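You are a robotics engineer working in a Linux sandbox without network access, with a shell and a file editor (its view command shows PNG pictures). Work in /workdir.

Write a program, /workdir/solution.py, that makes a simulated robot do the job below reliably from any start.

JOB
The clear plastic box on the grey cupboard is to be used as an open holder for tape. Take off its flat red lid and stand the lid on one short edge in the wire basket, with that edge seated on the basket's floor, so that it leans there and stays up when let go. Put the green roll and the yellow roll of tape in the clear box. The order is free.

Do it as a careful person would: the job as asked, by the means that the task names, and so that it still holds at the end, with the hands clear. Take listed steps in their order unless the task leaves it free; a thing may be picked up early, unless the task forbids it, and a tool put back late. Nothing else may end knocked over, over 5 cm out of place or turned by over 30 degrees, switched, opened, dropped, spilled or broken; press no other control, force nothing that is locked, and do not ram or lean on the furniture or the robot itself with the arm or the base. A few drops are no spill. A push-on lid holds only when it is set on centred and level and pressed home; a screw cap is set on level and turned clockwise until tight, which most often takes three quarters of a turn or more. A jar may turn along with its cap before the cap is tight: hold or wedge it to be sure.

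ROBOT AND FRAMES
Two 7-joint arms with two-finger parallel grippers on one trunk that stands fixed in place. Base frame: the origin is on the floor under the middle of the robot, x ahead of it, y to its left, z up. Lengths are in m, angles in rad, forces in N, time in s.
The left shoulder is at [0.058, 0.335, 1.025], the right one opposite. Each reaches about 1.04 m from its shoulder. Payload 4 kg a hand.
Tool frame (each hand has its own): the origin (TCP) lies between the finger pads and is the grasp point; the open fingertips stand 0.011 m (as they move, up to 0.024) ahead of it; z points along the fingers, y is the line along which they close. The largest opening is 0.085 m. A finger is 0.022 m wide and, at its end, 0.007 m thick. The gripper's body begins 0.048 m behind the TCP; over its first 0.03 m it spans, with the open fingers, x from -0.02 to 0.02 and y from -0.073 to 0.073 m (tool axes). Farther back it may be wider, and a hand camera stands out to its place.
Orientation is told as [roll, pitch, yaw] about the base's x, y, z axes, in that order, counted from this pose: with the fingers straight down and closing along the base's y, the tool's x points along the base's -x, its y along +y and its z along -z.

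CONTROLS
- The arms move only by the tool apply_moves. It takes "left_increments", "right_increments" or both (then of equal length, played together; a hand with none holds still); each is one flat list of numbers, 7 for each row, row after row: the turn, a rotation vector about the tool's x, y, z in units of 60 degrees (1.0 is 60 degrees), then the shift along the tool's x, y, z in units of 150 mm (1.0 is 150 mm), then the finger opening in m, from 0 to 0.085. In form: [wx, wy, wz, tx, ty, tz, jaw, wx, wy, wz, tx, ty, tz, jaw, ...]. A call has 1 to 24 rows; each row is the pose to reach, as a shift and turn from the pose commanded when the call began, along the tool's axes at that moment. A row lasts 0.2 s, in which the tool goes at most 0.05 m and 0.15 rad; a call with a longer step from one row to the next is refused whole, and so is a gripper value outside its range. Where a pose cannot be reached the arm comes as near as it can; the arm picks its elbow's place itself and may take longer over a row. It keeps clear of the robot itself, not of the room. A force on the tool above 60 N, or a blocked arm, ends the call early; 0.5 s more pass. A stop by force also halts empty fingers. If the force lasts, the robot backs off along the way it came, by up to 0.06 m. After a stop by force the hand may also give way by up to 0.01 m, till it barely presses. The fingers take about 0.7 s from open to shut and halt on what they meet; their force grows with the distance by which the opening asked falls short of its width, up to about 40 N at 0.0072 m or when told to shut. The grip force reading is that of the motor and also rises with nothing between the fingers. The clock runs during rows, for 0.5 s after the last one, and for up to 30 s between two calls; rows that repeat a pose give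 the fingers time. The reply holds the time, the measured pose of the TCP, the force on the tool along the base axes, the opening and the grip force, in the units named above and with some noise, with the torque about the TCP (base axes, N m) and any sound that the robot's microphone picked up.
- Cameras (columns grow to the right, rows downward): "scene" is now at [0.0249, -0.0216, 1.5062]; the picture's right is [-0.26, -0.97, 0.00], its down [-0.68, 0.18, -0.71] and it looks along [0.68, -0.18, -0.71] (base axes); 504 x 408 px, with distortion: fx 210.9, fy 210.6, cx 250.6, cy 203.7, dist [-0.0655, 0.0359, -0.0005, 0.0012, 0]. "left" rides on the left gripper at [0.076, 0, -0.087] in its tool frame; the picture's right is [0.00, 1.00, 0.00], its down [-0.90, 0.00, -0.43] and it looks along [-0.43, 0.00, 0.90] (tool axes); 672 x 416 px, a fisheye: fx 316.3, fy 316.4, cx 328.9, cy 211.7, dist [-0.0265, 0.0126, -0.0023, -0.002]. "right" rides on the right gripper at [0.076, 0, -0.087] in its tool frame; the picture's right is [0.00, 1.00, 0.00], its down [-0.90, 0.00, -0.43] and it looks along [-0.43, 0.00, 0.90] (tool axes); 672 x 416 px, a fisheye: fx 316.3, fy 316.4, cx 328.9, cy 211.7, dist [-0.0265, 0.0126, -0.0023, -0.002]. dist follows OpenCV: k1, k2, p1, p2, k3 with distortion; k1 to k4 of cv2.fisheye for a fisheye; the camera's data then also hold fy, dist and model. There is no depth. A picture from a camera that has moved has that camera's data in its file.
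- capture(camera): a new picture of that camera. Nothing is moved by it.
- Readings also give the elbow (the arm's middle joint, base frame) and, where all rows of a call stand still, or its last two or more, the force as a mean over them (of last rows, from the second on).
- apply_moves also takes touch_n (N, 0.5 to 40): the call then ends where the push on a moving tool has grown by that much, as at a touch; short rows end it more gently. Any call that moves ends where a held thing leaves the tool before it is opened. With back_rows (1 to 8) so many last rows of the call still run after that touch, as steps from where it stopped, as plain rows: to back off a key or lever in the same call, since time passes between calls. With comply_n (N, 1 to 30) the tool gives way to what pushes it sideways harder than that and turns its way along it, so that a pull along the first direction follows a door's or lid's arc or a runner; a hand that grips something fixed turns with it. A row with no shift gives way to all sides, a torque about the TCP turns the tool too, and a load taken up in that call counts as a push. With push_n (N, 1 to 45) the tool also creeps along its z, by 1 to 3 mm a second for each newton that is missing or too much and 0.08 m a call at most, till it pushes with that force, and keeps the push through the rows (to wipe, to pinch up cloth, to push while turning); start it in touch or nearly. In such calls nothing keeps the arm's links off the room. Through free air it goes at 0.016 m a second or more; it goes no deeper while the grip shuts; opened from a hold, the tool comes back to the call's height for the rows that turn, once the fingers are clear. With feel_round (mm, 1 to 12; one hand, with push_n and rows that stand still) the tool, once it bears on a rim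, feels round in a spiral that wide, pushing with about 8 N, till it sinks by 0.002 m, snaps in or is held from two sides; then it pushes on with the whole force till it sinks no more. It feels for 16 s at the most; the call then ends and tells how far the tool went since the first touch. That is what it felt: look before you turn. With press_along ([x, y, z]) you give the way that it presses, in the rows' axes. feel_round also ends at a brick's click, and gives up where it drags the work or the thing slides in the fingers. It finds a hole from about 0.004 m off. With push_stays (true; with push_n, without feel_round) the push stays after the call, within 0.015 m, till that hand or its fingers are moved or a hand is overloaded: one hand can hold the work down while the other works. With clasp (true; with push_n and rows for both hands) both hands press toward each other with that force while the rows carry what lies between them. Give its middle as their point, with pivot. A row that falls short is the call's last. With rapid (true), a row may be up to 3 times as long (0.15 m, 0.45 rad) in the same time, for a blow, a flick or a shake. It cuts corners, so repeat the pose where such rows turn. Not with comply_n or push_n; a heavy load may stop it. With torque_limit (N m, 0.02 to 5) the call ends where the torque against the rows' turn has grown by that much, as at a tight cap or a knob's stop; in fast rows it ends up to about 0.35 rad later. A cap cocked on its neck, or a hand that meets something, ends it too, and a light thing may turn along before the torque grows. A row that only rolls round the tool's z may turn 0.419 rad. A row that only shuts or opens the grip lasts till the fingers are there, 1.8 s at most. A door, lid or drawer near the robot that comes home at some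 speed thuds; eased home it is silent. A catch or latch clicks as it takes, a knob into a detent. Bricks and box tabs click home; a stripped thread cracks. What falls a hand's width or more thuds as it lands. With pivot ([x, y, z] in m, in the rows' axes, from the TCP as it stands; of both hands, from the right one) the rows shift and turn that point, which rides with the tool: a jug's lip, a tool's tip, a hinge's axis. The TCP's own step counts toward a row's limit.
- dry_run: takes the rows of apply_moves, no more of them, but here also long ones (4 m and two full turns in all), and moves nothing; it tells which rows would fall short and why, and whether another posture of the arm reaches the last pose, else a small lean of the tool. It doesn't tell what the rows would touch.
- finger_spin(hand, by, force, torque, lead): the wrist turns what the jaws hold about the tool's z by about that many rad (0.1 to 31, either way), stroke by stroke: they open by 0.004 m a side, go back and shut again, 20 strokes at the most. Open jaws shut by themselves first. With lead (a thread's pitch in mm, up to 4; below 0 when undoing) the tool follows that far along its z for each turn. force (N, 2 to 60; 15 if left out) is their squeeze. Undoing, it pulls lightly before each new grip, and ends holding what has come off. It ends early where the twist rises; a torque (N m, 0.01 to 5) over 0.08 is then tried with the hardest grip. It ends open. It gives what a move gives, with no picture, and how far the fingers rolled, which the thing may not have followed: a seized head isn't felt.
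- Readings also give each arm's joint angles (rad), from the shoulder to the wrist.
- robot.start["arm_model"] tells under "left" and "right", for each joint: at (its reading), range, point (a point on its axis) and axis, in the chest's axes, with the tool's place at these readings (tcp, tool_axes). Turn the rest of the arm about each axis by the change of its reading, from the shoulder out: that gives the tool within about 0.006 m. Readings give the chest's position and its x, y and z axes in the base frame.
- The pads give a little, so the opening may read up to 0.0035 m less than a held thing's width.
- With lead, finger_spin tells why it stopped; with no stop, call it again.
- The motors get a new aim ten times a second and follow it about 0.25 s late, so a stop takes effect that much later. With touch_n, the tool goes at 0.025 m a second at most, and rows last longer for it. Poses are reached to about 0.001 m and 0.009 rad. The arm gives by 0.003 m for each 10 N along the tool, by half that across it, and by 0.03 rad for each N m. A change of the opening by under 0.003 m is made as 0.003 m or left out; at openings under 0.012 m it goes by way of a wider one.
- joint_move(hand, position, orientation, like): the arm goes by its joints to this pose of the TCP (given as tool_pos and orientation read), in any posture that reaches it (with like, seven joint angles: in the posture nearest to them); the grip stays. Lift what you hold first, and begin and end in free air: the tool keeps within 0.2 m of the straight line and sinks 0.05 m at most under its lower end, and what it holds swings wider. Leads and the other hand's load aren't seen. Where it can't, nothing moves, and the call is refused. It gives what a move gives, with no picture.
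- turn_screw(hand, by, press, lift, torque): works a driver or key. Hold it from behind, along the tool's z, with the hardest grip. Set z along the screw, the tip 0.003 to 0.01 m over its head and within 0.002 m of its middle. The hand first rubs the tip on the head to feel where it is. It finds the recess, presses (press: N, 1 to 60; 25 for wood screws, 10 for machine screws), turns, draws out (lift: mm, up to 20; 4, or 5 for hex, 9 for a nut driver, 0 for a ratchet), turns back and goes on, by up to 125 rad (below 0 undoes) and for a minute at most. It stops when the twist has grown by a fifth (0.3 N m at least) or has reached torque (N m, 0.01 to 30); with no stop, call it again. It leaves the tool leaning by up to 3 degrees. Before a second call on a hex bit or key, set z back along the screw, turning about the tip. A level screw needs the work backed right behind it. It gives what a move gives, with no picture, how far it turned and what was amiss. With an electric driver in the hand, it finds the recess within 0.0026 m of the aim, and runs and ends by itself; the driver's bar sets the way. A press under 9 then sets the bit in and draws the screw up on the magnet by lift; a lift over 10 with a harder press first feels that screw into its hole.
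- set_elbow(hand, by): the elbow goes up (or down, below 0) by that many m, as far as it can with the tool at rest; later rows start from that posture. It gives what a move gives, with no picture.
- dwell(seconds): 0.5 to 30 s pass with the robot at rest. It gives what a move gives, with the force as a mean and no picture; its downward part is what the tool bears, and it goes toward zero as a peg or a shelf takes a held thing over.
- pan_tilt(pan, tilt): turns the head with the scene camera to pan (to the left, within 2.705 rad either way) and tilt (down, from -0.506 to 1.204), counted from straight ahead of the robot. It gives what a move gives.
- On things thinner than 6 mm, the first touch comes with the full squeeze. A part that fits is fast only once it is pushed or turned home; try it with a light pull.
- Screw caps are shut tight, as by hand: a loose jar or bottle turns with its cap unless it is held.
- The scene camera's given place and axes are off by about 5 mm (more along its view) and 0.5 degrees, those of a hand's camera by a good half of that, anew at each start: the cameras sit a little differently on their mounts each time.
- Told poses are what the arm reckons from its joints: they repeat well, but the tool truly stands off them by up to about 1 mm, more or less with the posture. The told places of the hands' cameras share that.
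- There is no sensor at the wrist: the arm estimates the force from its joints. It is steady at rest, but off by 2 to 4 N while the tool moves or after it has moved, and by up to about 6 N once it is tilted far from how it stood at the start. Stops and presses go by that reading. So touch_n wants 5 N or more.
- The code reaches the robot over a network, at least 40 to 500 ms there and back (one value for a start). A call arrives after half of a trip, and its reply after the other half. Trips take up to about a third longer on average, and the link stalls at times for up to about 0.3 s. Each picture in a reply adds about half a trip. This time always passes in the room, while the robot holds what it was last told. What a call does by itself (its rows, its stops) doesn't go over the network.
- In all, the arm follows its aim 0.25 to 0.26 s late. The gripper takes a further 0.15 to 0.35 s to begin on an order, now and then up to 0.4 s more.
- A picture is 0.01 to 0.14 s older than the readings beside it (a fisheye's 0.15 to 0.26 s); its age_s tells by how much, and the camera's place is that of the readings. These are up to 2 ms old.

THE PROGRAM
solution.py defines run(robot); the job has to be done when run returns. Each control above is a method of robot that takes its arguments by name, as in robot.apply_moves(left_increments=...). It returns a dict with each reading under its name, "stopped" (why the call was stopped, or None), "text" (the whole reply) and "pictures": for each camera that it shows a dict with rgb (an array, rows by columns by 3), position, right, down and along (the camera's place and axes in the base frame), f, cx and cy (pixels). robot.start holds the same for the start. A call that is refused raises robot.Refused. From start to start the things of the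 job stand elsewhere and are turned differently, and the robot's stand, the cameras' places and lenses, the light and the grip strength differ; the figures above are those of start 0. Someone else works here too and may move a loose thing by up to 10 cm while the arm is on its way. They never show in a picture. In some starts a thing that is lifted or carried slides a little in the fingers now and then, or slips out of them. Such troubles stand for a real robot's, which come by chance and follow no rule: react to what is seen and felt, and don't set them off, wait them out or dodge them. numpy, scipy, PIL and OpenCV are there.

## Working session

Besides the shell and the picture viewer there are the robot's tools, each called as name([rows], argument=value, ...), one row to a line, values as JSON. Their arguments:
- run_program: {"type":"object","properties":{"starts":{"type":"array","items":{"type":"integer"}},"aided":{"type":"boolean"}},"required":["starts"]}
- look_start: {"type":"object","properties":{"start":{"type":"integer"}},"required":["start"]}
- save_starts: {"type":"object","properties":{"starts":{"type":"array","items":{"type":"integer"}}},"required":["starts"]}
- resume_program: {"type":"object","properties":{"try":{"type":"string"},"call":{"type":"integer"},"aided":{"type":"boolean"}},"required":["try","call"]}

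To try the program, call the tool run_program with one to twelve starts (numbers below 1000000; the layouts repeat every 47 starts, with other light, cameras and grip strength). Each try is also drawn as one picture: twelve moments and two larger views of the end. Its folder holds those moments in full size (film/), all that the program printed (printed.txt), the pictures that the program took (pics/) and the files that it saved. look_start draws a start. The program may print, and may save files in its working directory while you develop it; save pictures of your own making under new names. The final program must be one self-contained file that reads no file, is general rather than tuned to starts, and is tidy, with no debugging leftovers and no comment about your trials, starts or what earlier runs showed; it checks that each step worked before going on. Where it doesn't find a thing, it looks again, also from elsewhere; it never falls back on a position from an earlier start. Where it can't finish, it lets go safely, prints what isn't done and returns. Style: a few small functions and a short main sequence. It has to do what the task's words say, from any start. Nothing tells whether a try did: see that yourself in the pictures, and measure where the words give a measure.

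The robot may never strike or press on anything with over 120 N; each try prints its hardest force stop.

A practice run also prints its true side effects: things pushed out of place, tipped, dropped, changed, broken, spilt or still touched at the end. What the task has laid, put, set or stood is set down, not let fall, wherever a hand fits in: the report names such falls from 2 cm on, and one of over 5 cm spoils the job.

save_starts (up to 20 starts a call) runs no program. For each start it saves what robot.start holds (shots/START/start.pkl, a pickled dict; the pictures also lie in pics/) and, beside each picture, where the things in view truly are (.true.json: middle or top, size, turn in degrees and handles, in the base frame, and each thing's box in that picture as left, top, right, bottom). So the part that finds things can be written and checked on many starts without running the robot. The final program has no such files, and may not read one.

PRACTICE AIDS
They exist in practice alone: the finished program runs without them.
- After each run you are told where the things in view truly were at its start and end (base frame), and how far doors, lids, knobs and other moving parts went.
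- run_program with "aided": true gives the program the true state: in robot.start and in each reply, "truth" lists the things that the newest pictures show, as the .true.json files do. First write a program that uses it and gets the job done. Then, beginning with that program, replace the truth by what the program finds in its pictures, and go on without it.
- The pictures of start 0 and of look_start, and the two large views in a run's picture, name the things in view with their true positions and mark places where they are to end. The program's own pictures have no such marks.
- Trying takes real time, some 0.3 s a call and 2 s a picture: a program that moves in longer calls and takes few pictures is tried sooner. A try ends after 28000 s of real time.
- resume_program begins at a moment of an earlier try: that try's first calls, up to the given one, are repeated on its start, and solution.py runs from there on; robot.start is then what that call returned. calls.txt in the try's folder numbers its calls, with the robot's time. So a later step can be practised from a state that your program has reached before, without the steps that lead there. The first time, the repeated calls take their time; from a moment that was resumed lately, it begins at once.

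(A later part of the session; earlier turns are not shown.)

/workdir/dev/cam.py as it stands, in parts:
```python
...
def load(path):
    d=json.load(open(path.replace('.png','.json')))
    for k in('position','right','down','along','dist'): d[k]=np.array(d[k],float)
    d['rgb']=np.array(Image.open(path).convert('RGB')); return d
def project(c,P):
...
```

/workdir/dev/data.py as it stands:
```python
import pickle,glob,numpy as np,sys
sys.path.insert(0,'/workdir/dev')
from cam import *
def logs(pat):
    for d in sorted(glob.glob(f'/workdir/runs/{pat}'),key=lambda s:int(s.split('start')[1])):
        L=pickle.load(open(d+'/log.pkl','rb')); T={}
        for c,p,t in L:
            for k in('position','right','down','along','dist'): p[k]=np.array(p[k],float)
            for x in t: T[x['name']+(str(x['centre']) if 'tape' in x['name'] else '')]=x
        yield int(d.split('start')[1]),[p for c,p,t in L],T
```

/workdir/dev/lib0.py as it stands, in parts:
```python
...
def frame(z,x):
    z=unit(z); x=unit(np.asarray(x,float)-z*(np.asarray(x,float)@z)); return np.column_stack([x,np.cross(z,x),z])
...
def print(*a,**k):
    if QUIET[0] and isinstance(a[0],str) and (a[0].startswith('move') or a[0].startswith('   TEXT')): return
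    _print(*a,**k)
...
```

View /workdir/m.png

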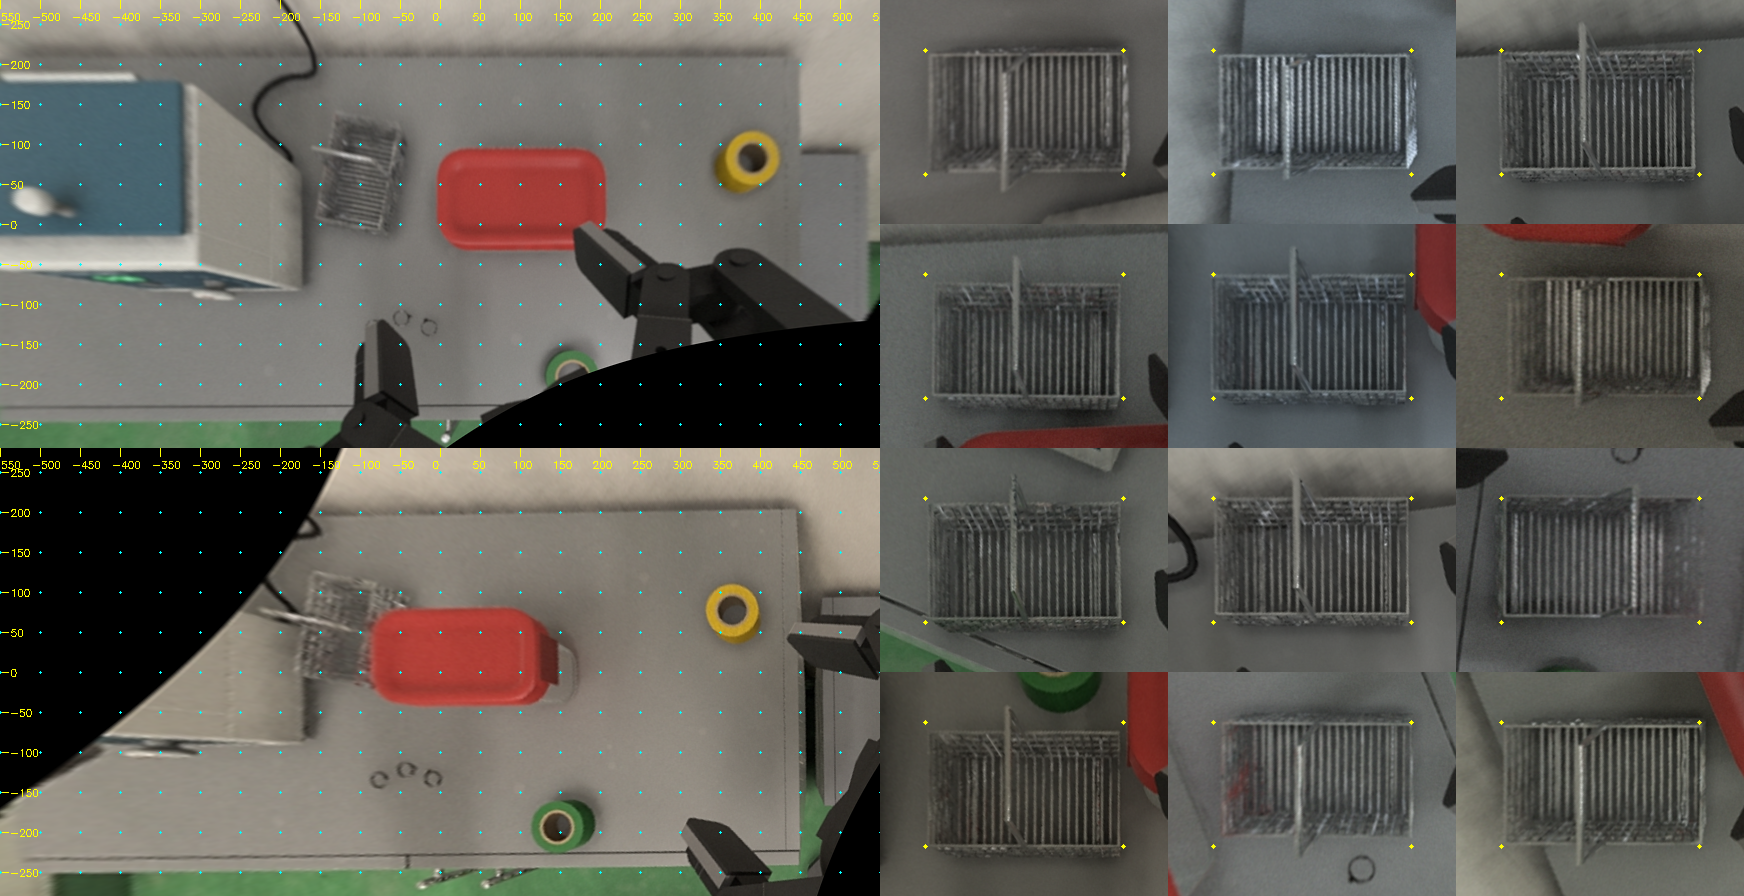

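```bash
cd /workdir; python3 - <<'E'
import sys; sys.path.insert(0,'/workdir/dev')
from data import *
def toolframe(p):
    y=p['right']; a=np.arctan2(0.43,0.9); z=p['along']*np.cos(a)-p['down']*np.sin(a); x=np.cross(y,z)
    R=np.column_stack([x,y,z]); return p['position']-R@[0.076,0,-0.087],R
ims=[]
for s,P,T in logs('027_*'):
    if s in(0,1,13,20):
        p=P[3]; t,R=toolframe(p); K=4
        im=cv2.resize(p['rgb'],None,fx=K,fy=K,interpolation=cv2.INTER_CUBIC); im=np.clip(im*1.8,0,255).astype(np.uint8)
        for sg in(1,-1):
            for x in(.011,-.011):
                for y in(.0426,.0496):
                    for z in(.011,-.0265):
                        q=project(p,t+R@[x,sg*y,z]); cv2.circle(im,tuple(((q+.5)*K).astype(int).tolist()),3,(255,255,0),-1)
        ims.append(np.hstack([im[240*K:370*K,130*K:240*K],im[240*K:370*K,420*K:530*K]]))
        print(s,p['f'],p['fy'],p['cx'],p['cy'],p['dist'],p['age_s'] if 'age_s' in p else None)
Image.fromarray(np.vstack([np.hstack(ims[:2]),np.hstack(ims[2:])])).save('/workdir/m.png')
import pickle
s=pickle.load(open('shots/0/start.pkl','rb')); p=s['pictures']['left']; print({k:v for k,v in p.items() if k!='rgb'}, s['left_tool_pos'])
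E
```

```text
0 316.3 316.4 328.9 211.7 [-0.0265  0.0126 -0.0023 -0.002 ] 0.193
1 316.3 316.4 328.9 211.7 [-0.0265  0.0126 -0.0023 -0.002 ] 0.18
13 316.3 316.4 328.9 211.7 [-0.0265  0.0126 -0.0023 -0.002 ] 0.205
20 316.3 316.4 328.9 211.7 [-0.0265  0.0126 -0.0023 -0.002 ] 0.177
{'position': array([0.3508, 0.1704, 1.1845]), 'right': array([-1.7e-03,  1.0e+00, -3.0e-04]), 'down': array([0.9021, 0.0016, 0.4316]), 'along': array([ 4.316e-01,  5.000e-04, -9.021e-01]), 'f': 316.3, 'cx': 328.9, 'cy': 211.7, 'fy': 316.4, 'dist': array([-0.0265,  0.0126, -0.0023, -0.002 ]), 'model': 'fisheye', 'age_s': 0.211} [0.4276, 0.1706, 1.0972]
```

View /workdir/m.png

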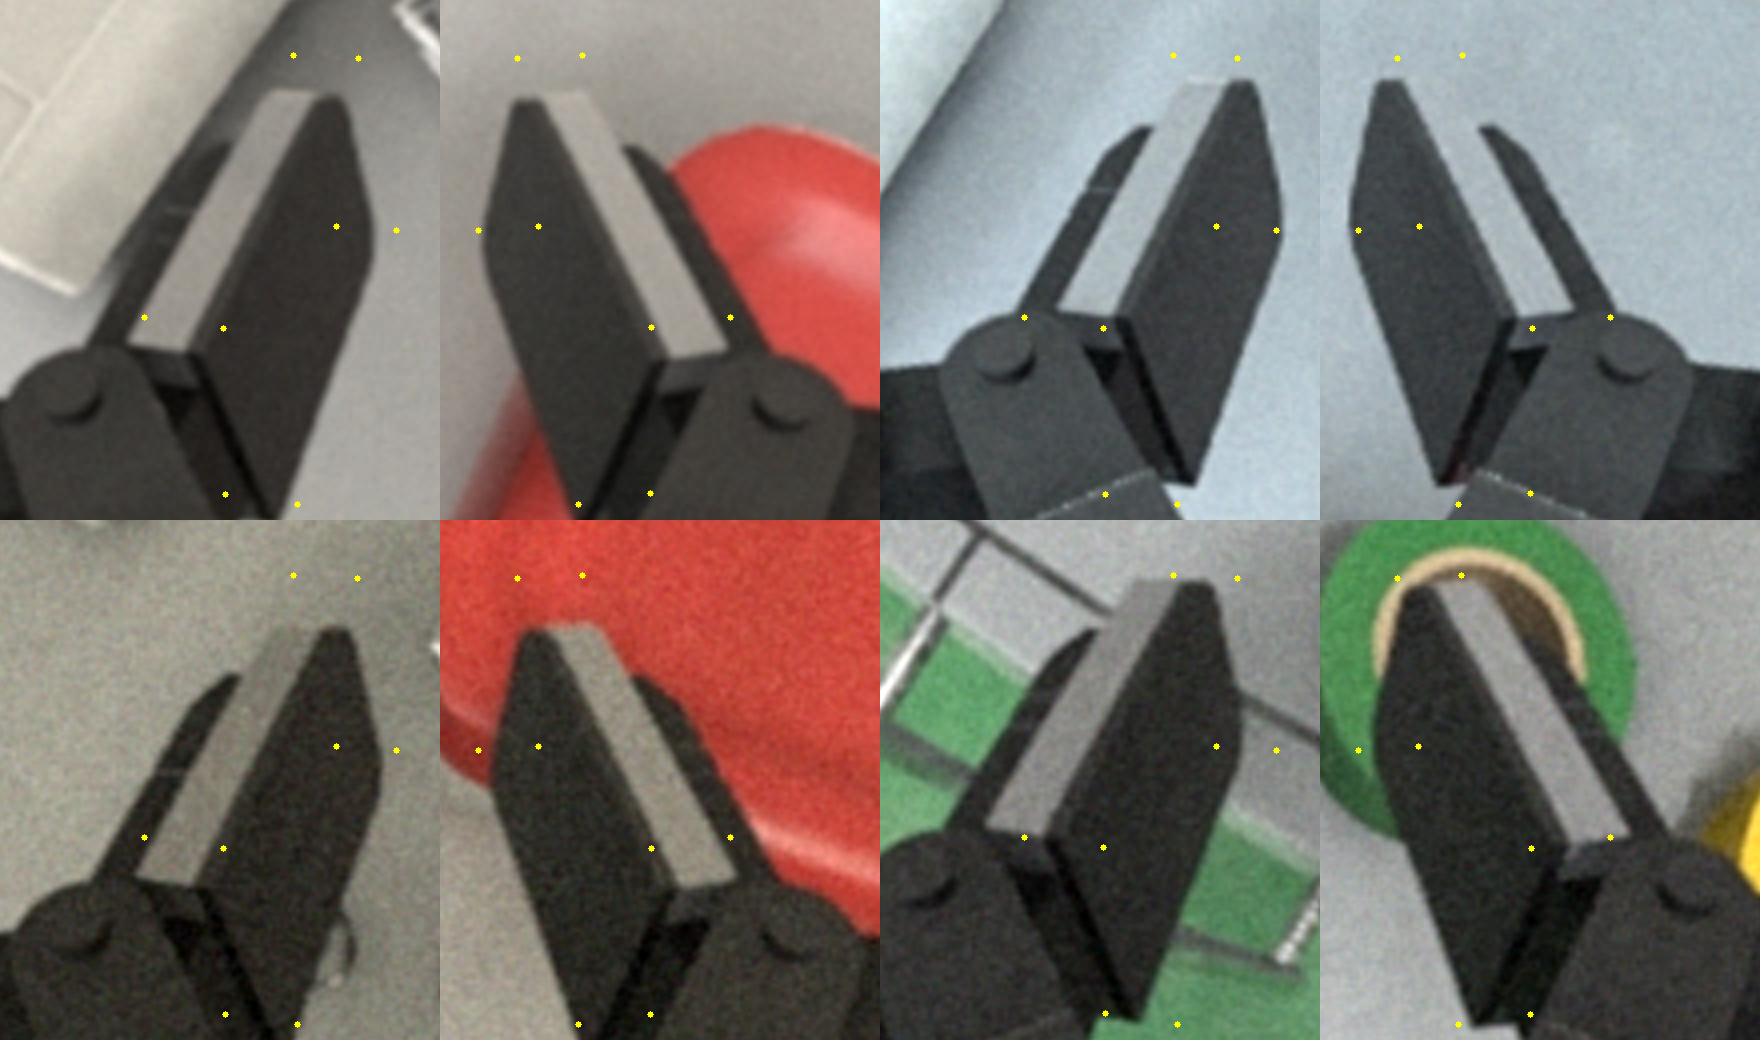

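```bash
mkdir -p /workdir/src; cd /workdir; cat > src/a_base.py <<'E'
"""Takes the lid off the clear box, stands it in the wire basket and puts both rolls of tape in the box.

Poses are 4x4 matrices in the base frame; lengths are in m and angles in degrees unless named otherwise.
"""
from itertools import product

import cv2
import numpy as np
from numpy.linalg import inv, norm
from scipy.ndimage import gaussian_filter, map_coordinates, uniform_filter, uniform_filter1d
from scipy.optimize import least_squares, minimize
from scipy.spatial import ConvexHull
from scipy.spatial.transform import Rotation

TOP = 0.80  # height of the cupboard's top
HANDS = ("left", "right")
OTHER = {"left": "right", "right": "left"}
OPEN = 0.085


class Failed(Exception):
    """A step did not work."""


# ---------------------------------------------------------------- poses

def pose(place=(0, 0, 0), axes=np.eye(3)):
    matrix = np.eye(4)
    matrix[:3, :3], matrix[:3, 3] = axes, place
    return matrix


def shift(x=0.0, y=0.0, z=0.0):
    return pose((x, y, z))


def turn(axes, *angles):
    """Successive turns about the named axes of the moving frame."""
    return pose(axes=Rotation.from_euler(axes.upper(), angles if axes[1:] else angles[0], degrees=True).as_matrix())


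def nudge(step):
    """Six numbers, a shift and a rotation vector in rad, as a pose."""
    return pose(step[:3], Rotation.from_rotvec(step[3:]).as_matrix())


def difference(start, end):
    """The six numbers that lead from one pose to another, in the axes of the first."""
    step = inv(start) @ end
    return np.r_[step[:3, 3], Rotation.from_matrix(step[:3, :3]).as_rotvec()]


def apply(matrix, points):
    return np.asarray(points) @ matrix[:3, :3].T + matrix[:3, 3]


def heading(vector):
    return np.degrees(np.arctan2(vector[1], vector[0]))


def flat(place, yaw=0.0):
    """A level pose on the cupboard's top."""
    return shift(place[0], place[1], TOP) @ turn("z", yaw)


def aim(yaw, pitch, roll=0.0):
    """Tool axes with the fingers along that heading, pitched down, and the camera on top for no roll."""
    return turn("zyz", yaw, 90 + pitch, 180 + roll)


E
cat > src/b_vision.py <<'E'
# ---------------------------------------------------------------- pictures

def rounded(half_x, half_y, radius, z):
    angle = np.radians(np.concatenate([np.linspace(a + 0.01, a + 89.99, 8) for a in (0, 90, 180, 270)]))
    ring = np.column_stack([np.cos(angle), np.sin(angle)])
    return np.column_stack([np.sign(ring) * [half_x - radius, half_y - radius] + radius * ring, np.full(32, z)])


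# The lid's frame: origin in the middle of its top face, x along its length, z out of that face.
LID = [np.vstack([rounded(0.082, 0.046, 0.023, 0), rounded(0.085, 0.049, 0.026, -0.004),
                  rounded(0.085, 0.049, 0.026, -0.017)])]
LID += [np.array(list(product((end * 0.084, end * 0.086), (-0.025, 0.025), (-0.006, -0.028)))) for end in (-1, 1)]
LID_ON_BOX = shift(z=0.068)
ROLL = [np.vstack([rounded(0.031, 0.031, 0.031, 0), rounded(0.031, 0.031, 0.031, 0.019)])]
COLOURS = {"red": (lambda r, g, b: r - np.maximum(g, b), 0.17),
           "green": (lambda r, g, b: g - np.maximum(r, b), 0.11),
           "yellow": (lambda r, g, b: np.minimum(r, g) - b, 0.17)}


class Picture:
    """A picture with its camera: x to the right, y down, z along the view."""

    def __init__(self, data):
        self.rgb = cv2.GaussianBlur(np.asarray(data["rgb"], np.float32), (0, 0), 0.6)
        self.grey = np.log(self.rgb.mean(axis=2) + 10)
        self.pose = pose(data["position"], np.column_stack([data["right"], data["down"], data["along"]]))
        self.focal, self.centre = np.array([data["f"], data["fy"]]), np.array([data["cx"], data["cy"]])
        self.dist, self.fisheye = np.array(data["dist"], float), data["model"] == "fisheye"

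    def bend(self, angle):
        """Distance from the picture's centre, in focal lengths, of a ray at that angle to the view."""
        if self.fisheye:
            return angle * np.polyval([*self.dist[::-1], 1], angle ** 2)
        radius = np.tan(np.minimum(angle, 1.2))
        return radius * np.polyval([*self.dist[[4, 1, 0]], 1], radius ** 2)

    def pixels(self, points):
        local = apply(inv(self.pose), points)
        radius = norm(local[..., :2], axis=-1, keepdims=True) + 1e-9
        angle = np.minimum(np.arctan2(radius, local[..., 2:]), 1.5)
        return local[..., :2] / radius * self.bend(angle) * self.focal + self.centre

    def rays(self, pixels):
        offset = (np.asarray(pixels, float) - self.centre) / self.focal
        radius, table = norm(offset, axis=-1, keepdims=True) + 1e-9, np.linspace(0, 1.3, 400)
        angle = np.interp(radius, self.bend(table), table)
        return np.concatenate([offset / radius * np.sin(angle), np.cos(angle)], axis=-1) @ self.pose[:3, :3].T

    def on_level(self, pixels, z):
        rays, eye = self.rays(pixels), self.pose[:3, 3]
        return eye + rays * (z - eye[2]) / np.minimum(rays[..., 2:], -1e-3)

    def sample(self, image, points):
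        pixels = self.pixels(points)
        return map_coordinates(image, [pixels[..., 1], pixels[..., 0]], order=1, mode="nearest")

    def colour(self, name):
        measure, level = COLOURS[name]
        return measure(*self.rgb.transpose(2, 0, 1)) / (self.rgb.sum(axis=2) + 30) - level

    def outlines(self, name):
        """The outer borders, in pixels, of the patches of that colour."""
        mask = cv2.resize(self.colour(name), None, fx=3, fy=3) > 0
        borders = cv2.findContours(mask.astype(np.uint8), cv2.RETR_EXTERNAL, cv2.CHAIN_APPROX_NONE)[0]
        return [(border[::4, 0] - 1) / 3 for border in borders if cv2.contourArea(border) > 250]


def pad_edges():
    """Points on the edges of the open finger pads (tool frame), and a small step to the brighter side of each."""
    edges = [((11, 43.9, -24), (11, 43.9, 7), (0, 0.5, 0)), ((-11, 42.6, -22), (-11, 42.6, 6), (-1, 0, 0)),
             ((-8, 42.6, 10), (8, 42.6, 10), (0, 0, 1)), ((11, 45, -26.5), (11, 49, -26.5), (0, 0, 0.6)),
             ((11, 50, -24), (11, 50, -3), (0, -0.5, 0))]
    lines = [(np.linspace(a, b, 8) * side, np.tile(step, (8, 1)) * side)
             for a, b, step in edges for side in ([1, 1, 1], [1, -1, 1])]
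    return [np.vstack(part) / 1000 for part in zip(*lines)]


def mount_error(picture, tool):
    """How a hand's camera truly sits, from where it shows the open fingers: a correction in its own axes."""
    points, steps = pad_edges()
    sides = apply(inv(picture.pose) @ tool, np.array([points + steps, points - steps]))
    spread = np.array([0.003] * 3 + [0.004] * 3)

    def cost(errors, grey):
        seen = np.array([apply(picture.pose @ inv(nudge(error * spread)), sides) for error in errors])
        bright, dark = picture.sample(grey, seen).transpose(1, 0, 2)
        return 0.1 * (np.array(errors) ** 2).sum(axis=1) - np.tanh(3 * (bright - dark)).sum(axis=1)

    grid = np.array([[*place, 0, 0, 0] for place in product(np.arange(-2.8, 2.9, 0.35), repeat=3)])
    best = grid[cost(grid, gaussian_filter(picture.grey, 1.2)).argmin()]
    best = minimize(lambda error: cost([error], picture.grey)[0], best, method="Nelder-Mead",
                    options={"initial_simplex": best + 0.3 * np.eye(7, 6)}).x
    return nudge(best * spread)


def fit_outline(views, parts, guess, spread):
    """Moves a body of convex parts onto its outlines in (picture, pixels) views.

    spread tells how far each of its six coordinates may be off. Returns the pose and the share of the outline
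    that fits it.
    """
    planes = []
    for picture, pixels in views:
        eye, to = picture.pose[:3, 3], guess[:3, 3] - picture.pose[:3, 3]
        facing = inv(pose(eye) @ aim(heading(to), -np.degrees(np.arcsin(to[2] / norm(to)))))
        rays = picture.rays(pixels) @ facing[:3, :3].T
        planes.append((facing, rays[:, :2] / np.maximum(rays[:, 2:], 0.05), picture.focal[0]))

    def gaps(step):
        found = []
        for facing, border, focal in planes:
            corners = [apply(facing @ guess @ nudge(step * spread), part) for part in parts]
            hulls = [ConvexHull(c[:, :2] / np.maximum(c[:, 2:], 0.01)).equations for c in corners]
            found.append(focal * np.min([(border @ h[:, :2].T + h[:, 2]).max(axis=1) for h in hulls], axis=0))
        return np.concatenate(found)

    step = np.zeros(6)
    for scale in (8, 1):
        step = least_squares(lambda s: np.r_[gaps(s), s], step, loss="cauchy", f_scale=scale, max_nfev=25,
                             x_scale="jac", ftol=1e-4).x
    return guess @ nudge(step * spread), np.mean(np.abs(gaps(step)) < 1.5)


E
cat > dev/t_cal.py <<'E'
import sys,time; sys.path.insert(0,'/workdir/dev')
from data import logs
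exec(open('/workdir/src/a_base.py').read()+open('/workdir/src/b_vision.py').read())
np.set_printoptions(suppress=True,linewidth=200,precision=1)
CAM=pose([0.076,0,-0.087],np.column_stack([[0,1,0],[-0.9021,0,-0.4316],[-0.4316,0,0.9021]]))
LEVEL=np.array([0.02,0.02,1e-5,1e-5,1e-5,0.2])
if __name__=='__main__':
  E=[];O=[]
  for s,P,T in logs('027_*'):
    true=flat(T['lid']['centre'],T['lid']['yaw'])@LID_ON_BOX; out=[]
    for i in(0,1,3):
        p=Picture(P[i]); t0=time.time(); m=mount_error(p,p.pose@inv(CAM)); t1=time.time()-t0
        d=difference(np.eye(4),m)*[1e3,1e3,1e3,57.3,57.3,57.3]; out.append(f'{d}')
        if i==3: continue
        O.append(d)
        o=max(p.outlines('red'),key=len); e=[]
        for k in range(2):
            L,q=fit_outline([(p,o)],LID,true,LEVEL); e.append((difference(true,L)*[1e3,1e3,1e3,57.3,57.3,57.3])[[0,1,5]]); 
            if k==0: p.pose=p.pose@m
        L2,q2=fit_outline([(p,o)],LID,true,np.array([.02,.02,.02,1e-5,1e-5,.2]))
        E.append(np.r_[e[0],e[1],(L2[2,3]-true[2,3])*1e3]); out.append(f'{e[0]}->{e[1]} z{E[-1][-1]:.1f} q{q:.2f}')
    print(s,*out)
  E=np.array(E); O=np.array(O); print(t1,O.mean(0),O.std(0))
  for k in(0,1): print(E[k::2].mean(0),E[k::2].std(0))
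E
python3 dev/t_cal.py
```

```text
0 [ 0.9 -1.8  2.4 -0.   0.  -0.1] [ 1.1 -0.7  0.1]->[ 1.2 -2.7  0.2] z-1.0 q0.87 [ 0.8 -0.1 -2.2 -0.2  0.1  0.2] [ 3.5  4.5 -0.2]->[ 2.4  2.8 -0.1] z-8.8 q0.75 [ 0.9 -1.8  2.3 -0.1  0.  -0.1]
1 [ 0.1 -1.2 -5.3 -0.1  0.   0. ] [ 0.6 -5.1  0.1]->[-0.4 -2.6 -0. ] z-2.9 q0.83 [-0.8  2.1 -1.7  0.   0.2  0.2] [ 4.1 -0.1 -1.1]->[ 2.3  0.1 -1.1] z-11.2 q0.71 [ 0.1 -1.2 -5.3 -0.1  0.   0. ]
3 [ 0.8  0.9  0.7 -0.2  0.2  0.3] [ 1.9 -3.2  0.9]->[-0.7 -1.7  0.5] z-1.3 q0.84 [-1.8  1.6  6.9 -0.1 -0.1  0.2] [ 7.9 -6.   0.2]->[ 3.6 -1.9 -0.2] z-8.9 q0.75 [ 0.8  1.   0.6 -0.1  0.2  0.3]
6 [ 1.  -2.6 -6.8 -0.1 -0.1 -0.1] [-0.4 -4.1 -0.4]->[-1.  -2.6 -0.3] z-1.6 q0.86 [-1.3 -2.1 -2.3 -0.3 -0.1 -0.3] [ 1.  -5.8 -1.9]->[ 3.2 -2.7 -1.2] z-10.4 q0.73 [ 1.1 -2.5 -6.8 -0.1 -0.2 -0.1]
9 [ 0.   1.3 -0.6 -0.1  0.1  0.2] [ 3.  -3.5 -0.1]->[ 1.3 -1.6 -0.3] z-3.1 q0.83 [ 2.1 -0.9  3.  -0.3  0.2 -0.1] [ 8.1  2.1 -0.6]->[ 4.3  0.4 -1.4] z-13.0 q0.66 [ 0.1  1.4 -0.5 -0.   0.1  0.3]
13 [ 0.1 -2.5  2.6  0.  -0.  -0.1] [-0.2  1.8  0. ]->[ 1.3 -1.2  0.1] z-1.2 q0.87 [ 0.6  1.  -5.1 -0.1  0.1  0. ] [ 3.1  0.3 -0.6]->[ 2.2 -0.5 -0.1] z-6.6 q0.87 [ 0.1 -2.6  2.5 -0.   0.  -0. ]
15 [-0.4 -1.1 -2.  -0.2  0.1 -0. ] [ 0.4 -1.4  0. ]->[ 0.1 -1.8  0.1] z-0.8 q0.86 [ 0.3 -3.6  3.5 -0.2  0.1  0.2] [ 3.9  1.6 -1.2]->[ 4.6 -1.4 -2. ] z-14.6 q0.59 [-0.4 -1.2 -1.8 -0.2  0.1 -0.1]
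17 [-0.1  0.9 -2.7 -0.2  0.1 -0.1] [ 1.  -4.2 -0.3]->[-0.4 -2.7 -0.2] z0.1 q0.87 [ 0.9  0.   0.4 -0.2 -0.   0. ] [ 5.7 -1.7 -0.8]->[ 3.5 -1.6 -1. ] z-9.4 q0.74 [-0.   0.9 -2.6 -0.2  0.  -0.1]
20 [ 0.8  1.8  4.9 -0.1  0.1 -0.2] [ 0.1 -2.8  0.1]->[-1.3 -0.8  0.1] z-1.3 q0.85 [ 3.2  2.9 -7.9  0.   0.2  0.1] [ 7.2  2.6 -1.8]->[ 5.3 -0.8 -1. ] z-11.5 q0.71 [ 1.   1.8  5.  -0.  -0.  -0.1]
22 [-0.2 -1.5 -2.1 -0.   0.1 -0. ] [ 1.2  0.8 -0.3]->[ 0.9  1.2 -0.2] z-1.6 q0.83 [-1.4 -1.7  1.5 -0.3  0.2  0.2] [ 3.4 -0.2 -0.4]->[ 2.5 -0.3 -0.7] z-8.7 q0.77 [-0.  -1.5 -2.  -0.   0.1  0.1]
27 [ 0.2 -2.7 -2.7  0.1  0.1  0. ] [-1.6  2.9 -0.1]->[-0.2 -0.5  0.1] z-2.2 q0.83 [ 0.8 -1.2 -1.1 -0.   0.2  0.3] [ 2.5  0.9 -1.3]->[ 3.3 -2.8 -1.3] z-10.0 q0.73 [ 0.4 -2.8 -2.5  0.1  0.   0. ]
29 [ 0.7 -1.2  3.4 -0.   0.   0.1] [ 0.  -0.1  0. ]->[ 0.  -1.1 -0.1] z-0.8 q0.88 [ 0.9  0.9  3.3 -0.2  0.   0.2] [ 8.4  0.8 -0.3]->[ 3.6  0.8 -0.8] z-7.6 q0.77 [ 0.5 -1.3  3.5 -0.1  0.1  0.1]
0.3284566402435303 [ 0.3 -0.5 -0.4 -0.1  0.1  0. ] [1.1 1.7 3.7 0.1 0.1 0.2]
[ 0.6 -1.6  0.   0.1 -1.5 -0.  -1.5] [1.1 2.5 0.3 0.9 1.1 0.2 0.9]
[  4.9  -0.1  -0.8   3.4  -0.7  -0.9 -10.1] [2.4 3.  0.6 0.9 1.5 0.5 2.2]
```

```bash
cd /workdir; cat > dev/draw.py <<'E'
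from PIL import Image
def crop(p,pts,parts=(),L=None,K=5,pad=14,size=None):
    lo=np.maximum(pts.min(0)-pad,0).astype(int); hi=(pts.max(0)+pad).astype(int)
    if size: K=size/max(hi-lo)
    im=np.clip(p.rgb[lo[1]:hi[1],lo[0]:hi[0]],0,255).astype(np.uint8); im=cv2.resize(im,None,fx=K,fy=K,interpolation=cv2.INTER_CUBIC)
    f=lambda q:((q-lo+.5)*K).astype(np.int32)
    for q in f(pts): cv2.circle(im,tuple(q.tolist()),1,(0,255,255),-1)
    for part in parts:
        W=apply(L,part); to=L[:3,3]-p.pose[:3,3]; F=inv(pose(p.pose[:3,3])@aim(heading(to),-np.degrees(np.arcsin(to[2]/norm(to))))); c=apply(F,W)
        v=ConvexHull(c[:,:2]/c[:,2:]).vertices; W=W[np.r_[v,v[0]]]; W=np.vstack([np.linspace(a,b,8) for a,b in zip(W,W[1:])])
        cv2.polylines(im,[f(p.pixels(W))],False,(255,255,0),1)
    return im
def sheet(ims,cols,out='/workdir/m.png'):
    w=max(i.shape[1] for i in ims); h=max(i.shape[0] for i in ims); M=np.zeros((h*((len(ims)+cols-1)//cols),w*cols,3),np.uint8)
    for k,i in enumerate(ims): M[k//cols*h:k//cols*h+i.shape[0],k%cols*w:k%cols*w+i.shape[1]]=i
    Image.fromarray(M).save(out)
E
python3 - <<'E'
import sys; sys.path.insert(0,'dev')
from t_cal import *
exec(open('dev/draw.py').read())
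ims=[]
for s,P,T in logs('027_*'):
    if s not in(0,15): continue
    true=flat(T['lid']['centre'],T['lid']['yaw'])@LID_ON_BOX
    for i in(0,1):
        p=Picture(P[i]); p.pose=p.pose@mount_error(p,p.pose@inv(CAM)); o=max(p.outlines('red'),key=len)
        ims.append(crop(p,o,LID,true,size=600))
sheet(ims,2)
E
```

```text
(no output)
```

View /workdir/m.png

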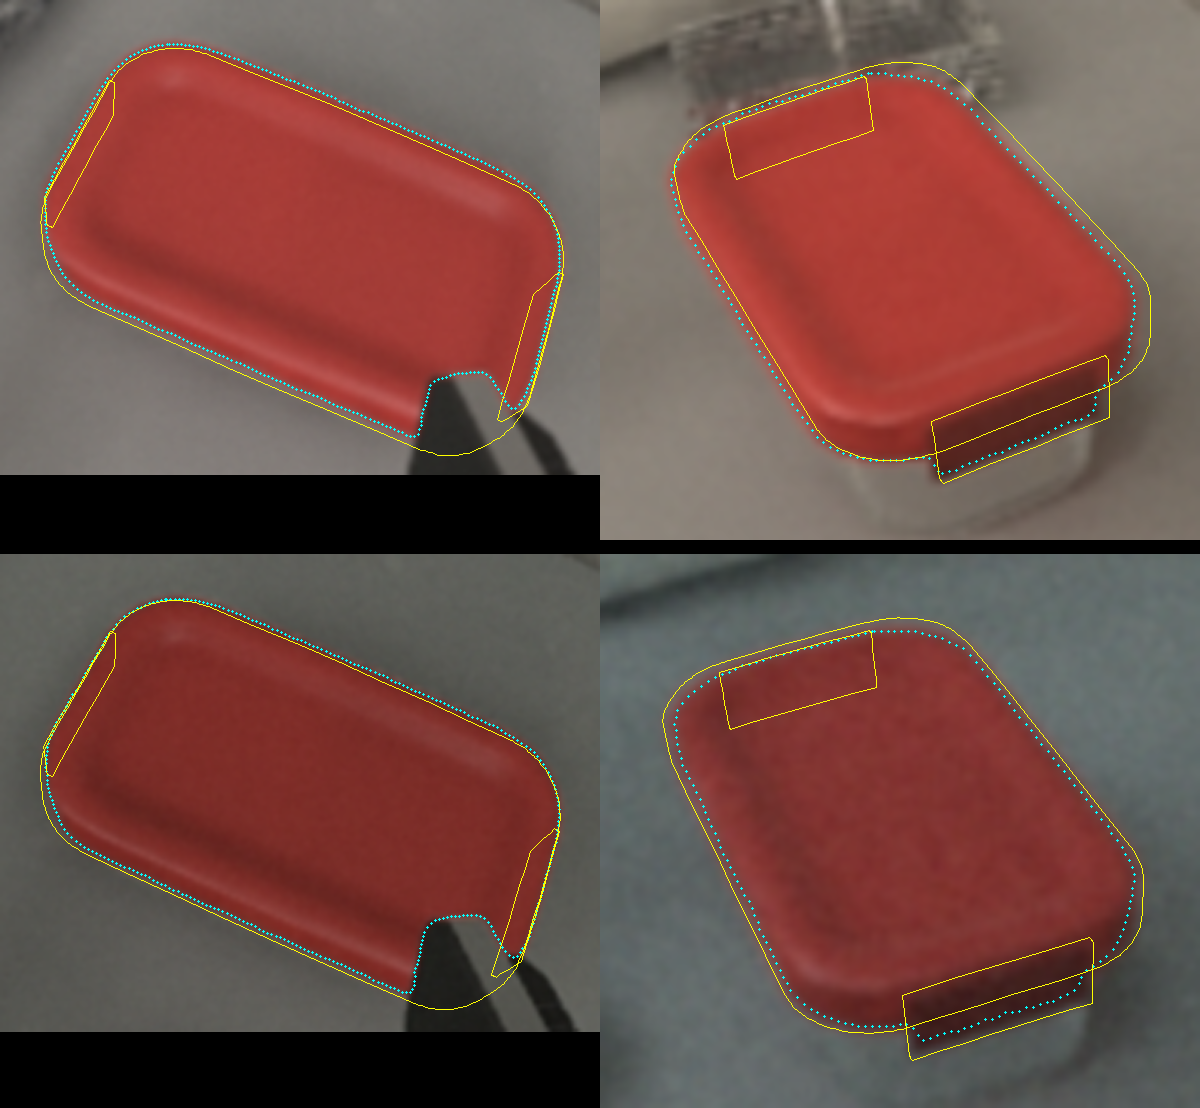

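```bash
cd /workdir; python3 - <<'E'
s=open('src/b_vision.py').read()
a=s.index('    def colour(self'); b=s.index('def pad_edges')
s=s[:a]+'''    def mask(self, colour):
        measure, level = COLOURS[colour]
        return measure(*self.rgb.transpose(2, 0, 1)) > level * (self.rgb.sum(axis=2) + 30)

    def outlines(self, colour):
        """The outer borders, in pixels, of the patches of that colour, taken where it is half as strong."""
        mask, strength = self.mask(colour).astype(np.float32), COLOURS[colour][0](*self.rgb.transpose(2, 0, 1))
        near = np.ones((7, 7))
        excess = strength - (cv2.dilate(strength, near) + cv2.erode(strength, near)) / 2
        excess += 300 * (cv2.erode(mask, near[2:, 2:]) + cv2.dilate(mask, near[2:, 2:]) - 1)
        inside = (cv2.resize(excess, None, fx=3, fy=3) > 0).astype(np.uint8)
        borders = cv2.findContours(inside, cv2.RETR_EXTERNAL, cv2.CHAIN_APPROX_NONE)[0]
        return [(border[::4, 0] - 1) / 3 for border in borders if cv2.contourArea(border) > 300]


'''+s[b:]
s=s.replace('''        self.rgb = cv2.GaussianBlur(np.asarray(data["rgb"], np.float32), (0, 0), 0.6)
''','''        rgb = cv2.GaussianBlur(np.asarray(data["rgb"], np.float32), (0, 0), 0.6)
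        cast = np.median(rgb[np.ptp(rgb, axis=2) < 0.3 * rgb.max(axis=2) - 8], axis=0)
        self.rgb = rgb * (cast.mean() / cast)
''')
s+='''def grid(frame, xs, ys):
    return apply(frame, np.stack([*np.meshgrid(xs, ys), np.zeros((len(ys), len(xs)))], axis=-1))


def basket_guess(picture, room):
    """Where the cupboard's top shows most of the fine grey pattern of a wire basket, and how much of it."""
    points = grid(room @ shift(z=0.02), np.arange(-0.34, 0.42, 0.002), np.arange(-0.21, 0.24, 0.002))
    detail = gaussian_filter(np.abs(picture.grey - gaussian_filter(picture.grey, 1.5)), 1.0)
    other = (np.ptp(picture.rgb, axis=2) > 0.3 * picture.rgb.max(axis=2)) | (picture.grey < np.median(picture.grey) - 0.9)
    detail[cv2.dilate(other.astype(np.uint8), np.ones((5, 5))) > 0] = 0
    detail = picture.sample(detail, points)
    busy = uniform_filter((detail > 0.006 + 1.8 * np.median(detail[detail > 0])).astype(float), 35, mode="constant")
    busy = gaussian_filter(busy * ~inside(CLEANER, apply(inv(room), points), 0.02), 5)
    return points[np.unravel_index(busy.argmax(), busy.shape)], busy.max()


def fit_basket(picture, place, yaws):
    """Finds the basket's bright rim and handle within 3 cm of a place. Returns its pose and the strength of the match."""
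    xs, best = np.arange(-0.1, 0.1001, 0.001), (-np.inf, None)

    def at(image, dx=0, dy=0):
        return image[70 + dy:131 + dy, 70 + dx:131 + dx]

    def wires(image, axis, length):
        ridge = image - (np.roll(image, 3, axis) + np.roll(image, -3, axis)) / 2
        return uniform_filter1d(np.clip(ridge, -0.15, 0.15), length, 1 - axis)

    for yaw in yaws:
        frame = flat(place, yaw)
        rim, bar = (picture.sample(picture.grey, grid(frame @ shift(z=z), xs, xs)) for z in (0.031, 0.0585))
        sides, ends, handle = wires(rim, 0, 115), wires(rim, 1, 67), wires(bar, 1, 57)
        inner = uniform_filter(np.abs(ends), (5, 117))
        score = 1.5 * (at(sides, dy=35) + at(sides, dy=-35)) + at(ends, 59) + at(ends, -59) + at(handle) + 3 * at(inner)
        row, column = np.unravel_index(score.argmax(), score.shape)
        best = max(best, (score.max(), frame @ shift(xs[70 + column], xs[70 + row])), key=lambda b: b[0])
    return best[::-1]


def inside(block, points, margin=0.0):
    low, high = np.array(block)
    return ((points > low - margin) & (points < high + margin)).all(axis=-1)


CLEANER = ((0.27, -0.085, 0), (0.63, 0.105, 0.15))


'''
open('src/b_vision.py','w').write(s)
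E
python3 dev/t_cal.py | tail -3
cat > dev/t_bk.py <<'E'
import sys; sys.path.insert(0,'dev')
from t_cal import *
for s,P,T in logs('027_*'):
    room=flat(T['lid']['centre'],T['lid']['yaw']); k=T['wire basket']; true=flat(k['centre'],k['yaw']); out=[]
    for i in(0,3):
        p=Picture(P[i]); p.pose=p.pose@mount_error(p,p.pose@inv(CAM)); t0=time.time()
        g,q=basket_guess(p,room); B,sc=fit_basket(p,g,np.arange(0,180,3)); B,sc=fit_basket(p,B[:3,3],heading(B[:3,0])+np.arange(-3,3.1,.5))
        e=(heading(B[:3,0])-k['yaw']+90)%180-90
        out.append(f"guess {apply(inv(true),g)[:2]*1e3} {q:.2f} fit {apply(inv(true),B[:3,3])[:2]*1e3} {e:.1f} sc {sc:.2f} |")
    print(s,*out,round(time.time()-t0,1))
E
python3 dev/t_bk.py
```

```text
0.31235718727111816 [ 0.3 -0.5 -0.4 -0.1  0.1  0. ] [1.1 1.7 3.7 0.1 0.1 0.2]
[ 0.5 -1.  -0.  -0.  -1.5  0.  -0.5] [1.3 2.1 0.4 0.8 1.1 0.2 0.7]
[ 3.3  0.2 -0.3  1.6 -0.4 -0.4 -6.9] [2.6 3.  0.4 0.6 1.4 0.3 0.7]
0 guess [-2.5 -4.7] 0.97 fit [-0.4 -1.7] 0.0 sc 0.56 | guess [-2.5 -4.7] 0.97 fit [-2.4 -0.7] 0.5 sc 0.82 | 1.2
1 guess [-20.2  -2.6] 0.97 fit [-4.2 -0.9] 0.5 sc 0.49 | guess [-18.2  -2.7] 0.95 fit [-0.2  0.1] 0.5 sc 0.84 | 1.1
3 guess [0.8 6.3] 1.00 fit [-0.   1.2] 0.5 sc 0.72 | guess [-13.3   7.5] 0.98 fit [-0.4  0.3] 0.0 sc 0.82 | 0.9
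6 guess [-9.5 12.3] 0.95 fit [0.7 1.5] 0.0 sc 0.72 | guess [-11.1   4.2] 0.95 fit [-0.3 -2.2] -0.5 sc 0.85 | 1.1
9 guess [-3.5  4.3] 0.97 fit [-0.5  0.3] 0.0 sc 0.75 | guess [-9.5  6.3] 0.97 fit [-0.4 -1.6] 0.0 sc 0.82 | 1.1
13 guess [-2.6 -0.7] 0.93 fit [ 1.4 -0.8] -0.5 sc 0.74 | guess [-8.7 -2.4] 0.93 fit [ 0.3 -1.6] 0.0 sc 0.81 | 1.1
15 guess [-3.5  0.7] 0.97 fit [-0.5  0.7] 0.5 sc 0.68 | guess [-2.   4.4] 0.96 fit [-1.  -1.6] 0.0 sc 0.76 | 1.5
17 guess [10.1 -2.2] 0.98 fit [-0.1  2.5] 0.5 sc 0.49 | guess [-8.6  1.2] 0.92 fit [ 1.4 -0.9] 0.0 sc 0.79 | 1.5
20 guess [3.5 1. ] 0.95 fit [0.5 0. ] -0.5 sc 1.12 | guess [-2.5  1.8] 0.93 fit [14.4 -5.5] -0.5 sc 0.58 | 1.4
22 guess [-4.3  0.1] 0.97 fit [-0.4 -3. ] 0.0 sc 0.84 | guess [-8.3  4.1] 0.97 fit [-0.4 -3.1] -0.5 sc 0.81 | 1.5
27 guess [ 1.9 -2.1] 0.94 fit [ 1.  -0.1] -0.5 sc 1.05 | guess [ 0.1 -2.8] 0.95 fit [1.2 2.1] -0.5 sc 0.69 | 1.1
29 guess [-7.8 -4.4] 0.95 fit [-0.9 -0.3] -0.5 sc 0.53 | guess [-15.2  -7.5] 0.93 fit [-2.3  1.7] -0.0 sc 0.89 | 0.8
```

```bash
cd /workdir; cat > dev/t_model.py <<'E'
import sys; sys.path.insert(0,'dev')
from t_cal import *
np.set_printoptions(precision=2)
def model(m):
    hx,hy,r,ins,zs,zb,insb,fx,fy,fz=m/1000
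    L=[np.vstack([rounded(hx-ins,hy-ins,r-ins,0),rounded(hx,hy,r,-zs),rounded(hx-insb,hy-insb,r-insb,-zb)])]
    return L+[np.array(list(product((e*(fx-.002),e*fx),(-fy,fy),(-0.006,-fz)))) for e in(-1,1)]
D=[]
for s,P,T in logs('027_*'):
    true=flat(T['lid']['centre'],T['lid']['yaw'])@LID_ON_BOX
    for i in(0,1):
        p=Picture(P[i]); p.pose=p.pose@mount_error(p,p.pose@inv(CAM)); D.append((p,max(p.outlines('red'),key=len)[::2],true))
def gaps(p,o,parts,L):
    eye,to=p.pose[:3,3],L[:3,3]-p.pose[:3,3]; F=inv(pose(eye)@aim(heading(to),-np.degrees(np.arcsin(to[2]/norm(to)))))
    r=p.rays(o)@F[:3,:3].T; b=r[:,:2]/r[:,2:]
    H=[ConvexHull(c[:,:2]/c[:,2:]).equations for c in[apply(F@L,q) for q in parts]]
    return 316*np.min([(b@h[:,:2].T+h[:,2]).max(1) for h in H],0)
m=np.array([85,49,26,3,4,17,0,86,25,28.]); m0=m.copy()
for it in range(4):
    Ls=[fit_outline([(p,o)],model(m),t,LEVEL)[0] for p,o,t in D]
    m=least_squares(lambda m:np.r_[np.concatenate([gaps(p,o,model(m),L) for (p,o,t),L in zip(D,Ls)]),0.5*(m-m0)],m,loss='cauchy',f_scale=0.5,max_nfev=8).x
    E=np.array([difference(t,L)[[0,1,5]]*[1e3,1e3,57.3] for (p,o,t),L in zip(D,Ls)]); print(m,E[::2].mean(0),E[1::2].mean(0),E.std(0))
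E
python3 dev/t_model.py
```

```text
[85.41 49.48 29.52  9.1   4.57 19.16  1.11 86.05 24.59 27.29] [-0.02 -1.5   0.01] [ 1.57 -0.39 -0.35] [1.07 1.38 0.33]
[85.28 49.31 29.57  7.39  4.38 19.18  0.93 86.06 24.14 27.2 ] [ 0.11 -1.56  0.14] [ 1.49 -0.26 -0.25] [1.01 1.43 0.32]
[85.38 49.39 29.78  8.75  4.51 19.12  0.96 86.06 23.7  27.1 ] [ 0.14 -1.59  0.16] [ 1.39 -0.28 -0.19] [0.96 1.43 0.3 ]
[85.44 49.39 29.91  7.97  4.54 19.03  0.92 86.06 23.51 27.05] [ 0.14 -1.61  0.16] [ 1.34 -0.3  -0.19] [0.94 1.43 0.31]
```

```bash
cd /workdir; cat > dev/t_pad.py <<'E'
import sys,pickle; sys.path.insert(0,'dev')
from t_cal import *
import t_cal
np.set_printoptions(precision=2)
def mk(m):
    x0,y0,x1,z2,z3,y4=m
    def f():
        edges = [((11, y0, -24), (11, y0, 7), (0, 0.5, 0)), ((x1, 42.6, -22), (x1, 42.6, 6), (-1, 0, 0)),
             ((-8, 42.6, z2), (8, 42.6, z2), (0, 0, 1)), ((11, 45, z3), (11, 49, z3), (0, 0, 0.6)),
             ((11, y4, -24), (11, y4, -3), (0, -0.5, 0))]
        lines = [(np.linspace(a, b, 8) * side, np.tile(step, (8, 1)) * side) for a, b, step in edges for side in ([1, 1, 1], [1, -1, 1])]
        return [np.vstack(part) / 1000+[x0/1000*(i==0),0,0] for i,part in enumerate(zip(*lines))]
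    return f
P=[]
for s in range(34):
    d=pickle.load(open(f'shots/{s}/start.pkl','rb'))
    P+=[Picture(d['pictures'][h]) for h in HANDS]
m=np.array([0,43.9,-11,10,-26.5,50.])
for it in range(2):
    t_cal.pad_edges=mk(m); M=[mount_error(p,p.pose@inv(CAM)) for p in P]
    O=np.array([difference(np.eye(4),x) for x in M])*[1e3,1e3,1e3,57.3,57.3,57.3]; print(m,O.mean(0),np.median(O,0),O.std(0),np.abs(O).max(0))
    mean=nudge(np.median(O,0)/[1e3,1e3,1e3,57.3,57.3,57.3]); M=[x@inv(mean) for x in M]
    def cost(m):
        a,b=mk(m)(); c=0
        for p,x in zip(P,M):
            br,dk=p.sample(p.grey,apply(p.pose@inv(x)@inv(CAM),np.array([a+b,a-b]))); c-=np.tanh(3*(br-dk)).sum()
        return c/len(P)
    r=minimize(cost,m,method='Nelder-Mead',options={'initial_simplex':m+0.5*np.eye(7,6),'maxfev':400}); m=r.x; print(m,r.fun)
E
python3 dev/t_pad.py
```

```text
[  0.   43.9 -11.   10.  -26.5  50. ] [ 0.36 -0.08 -0.48 -0.05  0.05  0.01] [ 0.19 -0.01 -1.01 -0.04  0.04 -0.  ] [1.49 1.66 3.87 0.08 0.1  0.15] [ 5.15  3.64 10.89  0.27  0.33  0.45]
[ -0.1   44.02 -10.65  11.34 -25.75  49.35] -73.47599029541016
[ -0.1   44.02 -10.65  11.34 -25.75  49.35] [ 0.43 -0.05  0.59  0.    0.03  0.01] [0.33 0.05 0.13 0.   0.03 0.  ] [1.49 1.67 3.85 0.06 0.08 0.13] [ 5.54  3.57 11.82  0.26  0.26  0.44]
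[ -0.08  44.06 -10.6   11.34 -25.73  49.38] -71.33043670654297
```

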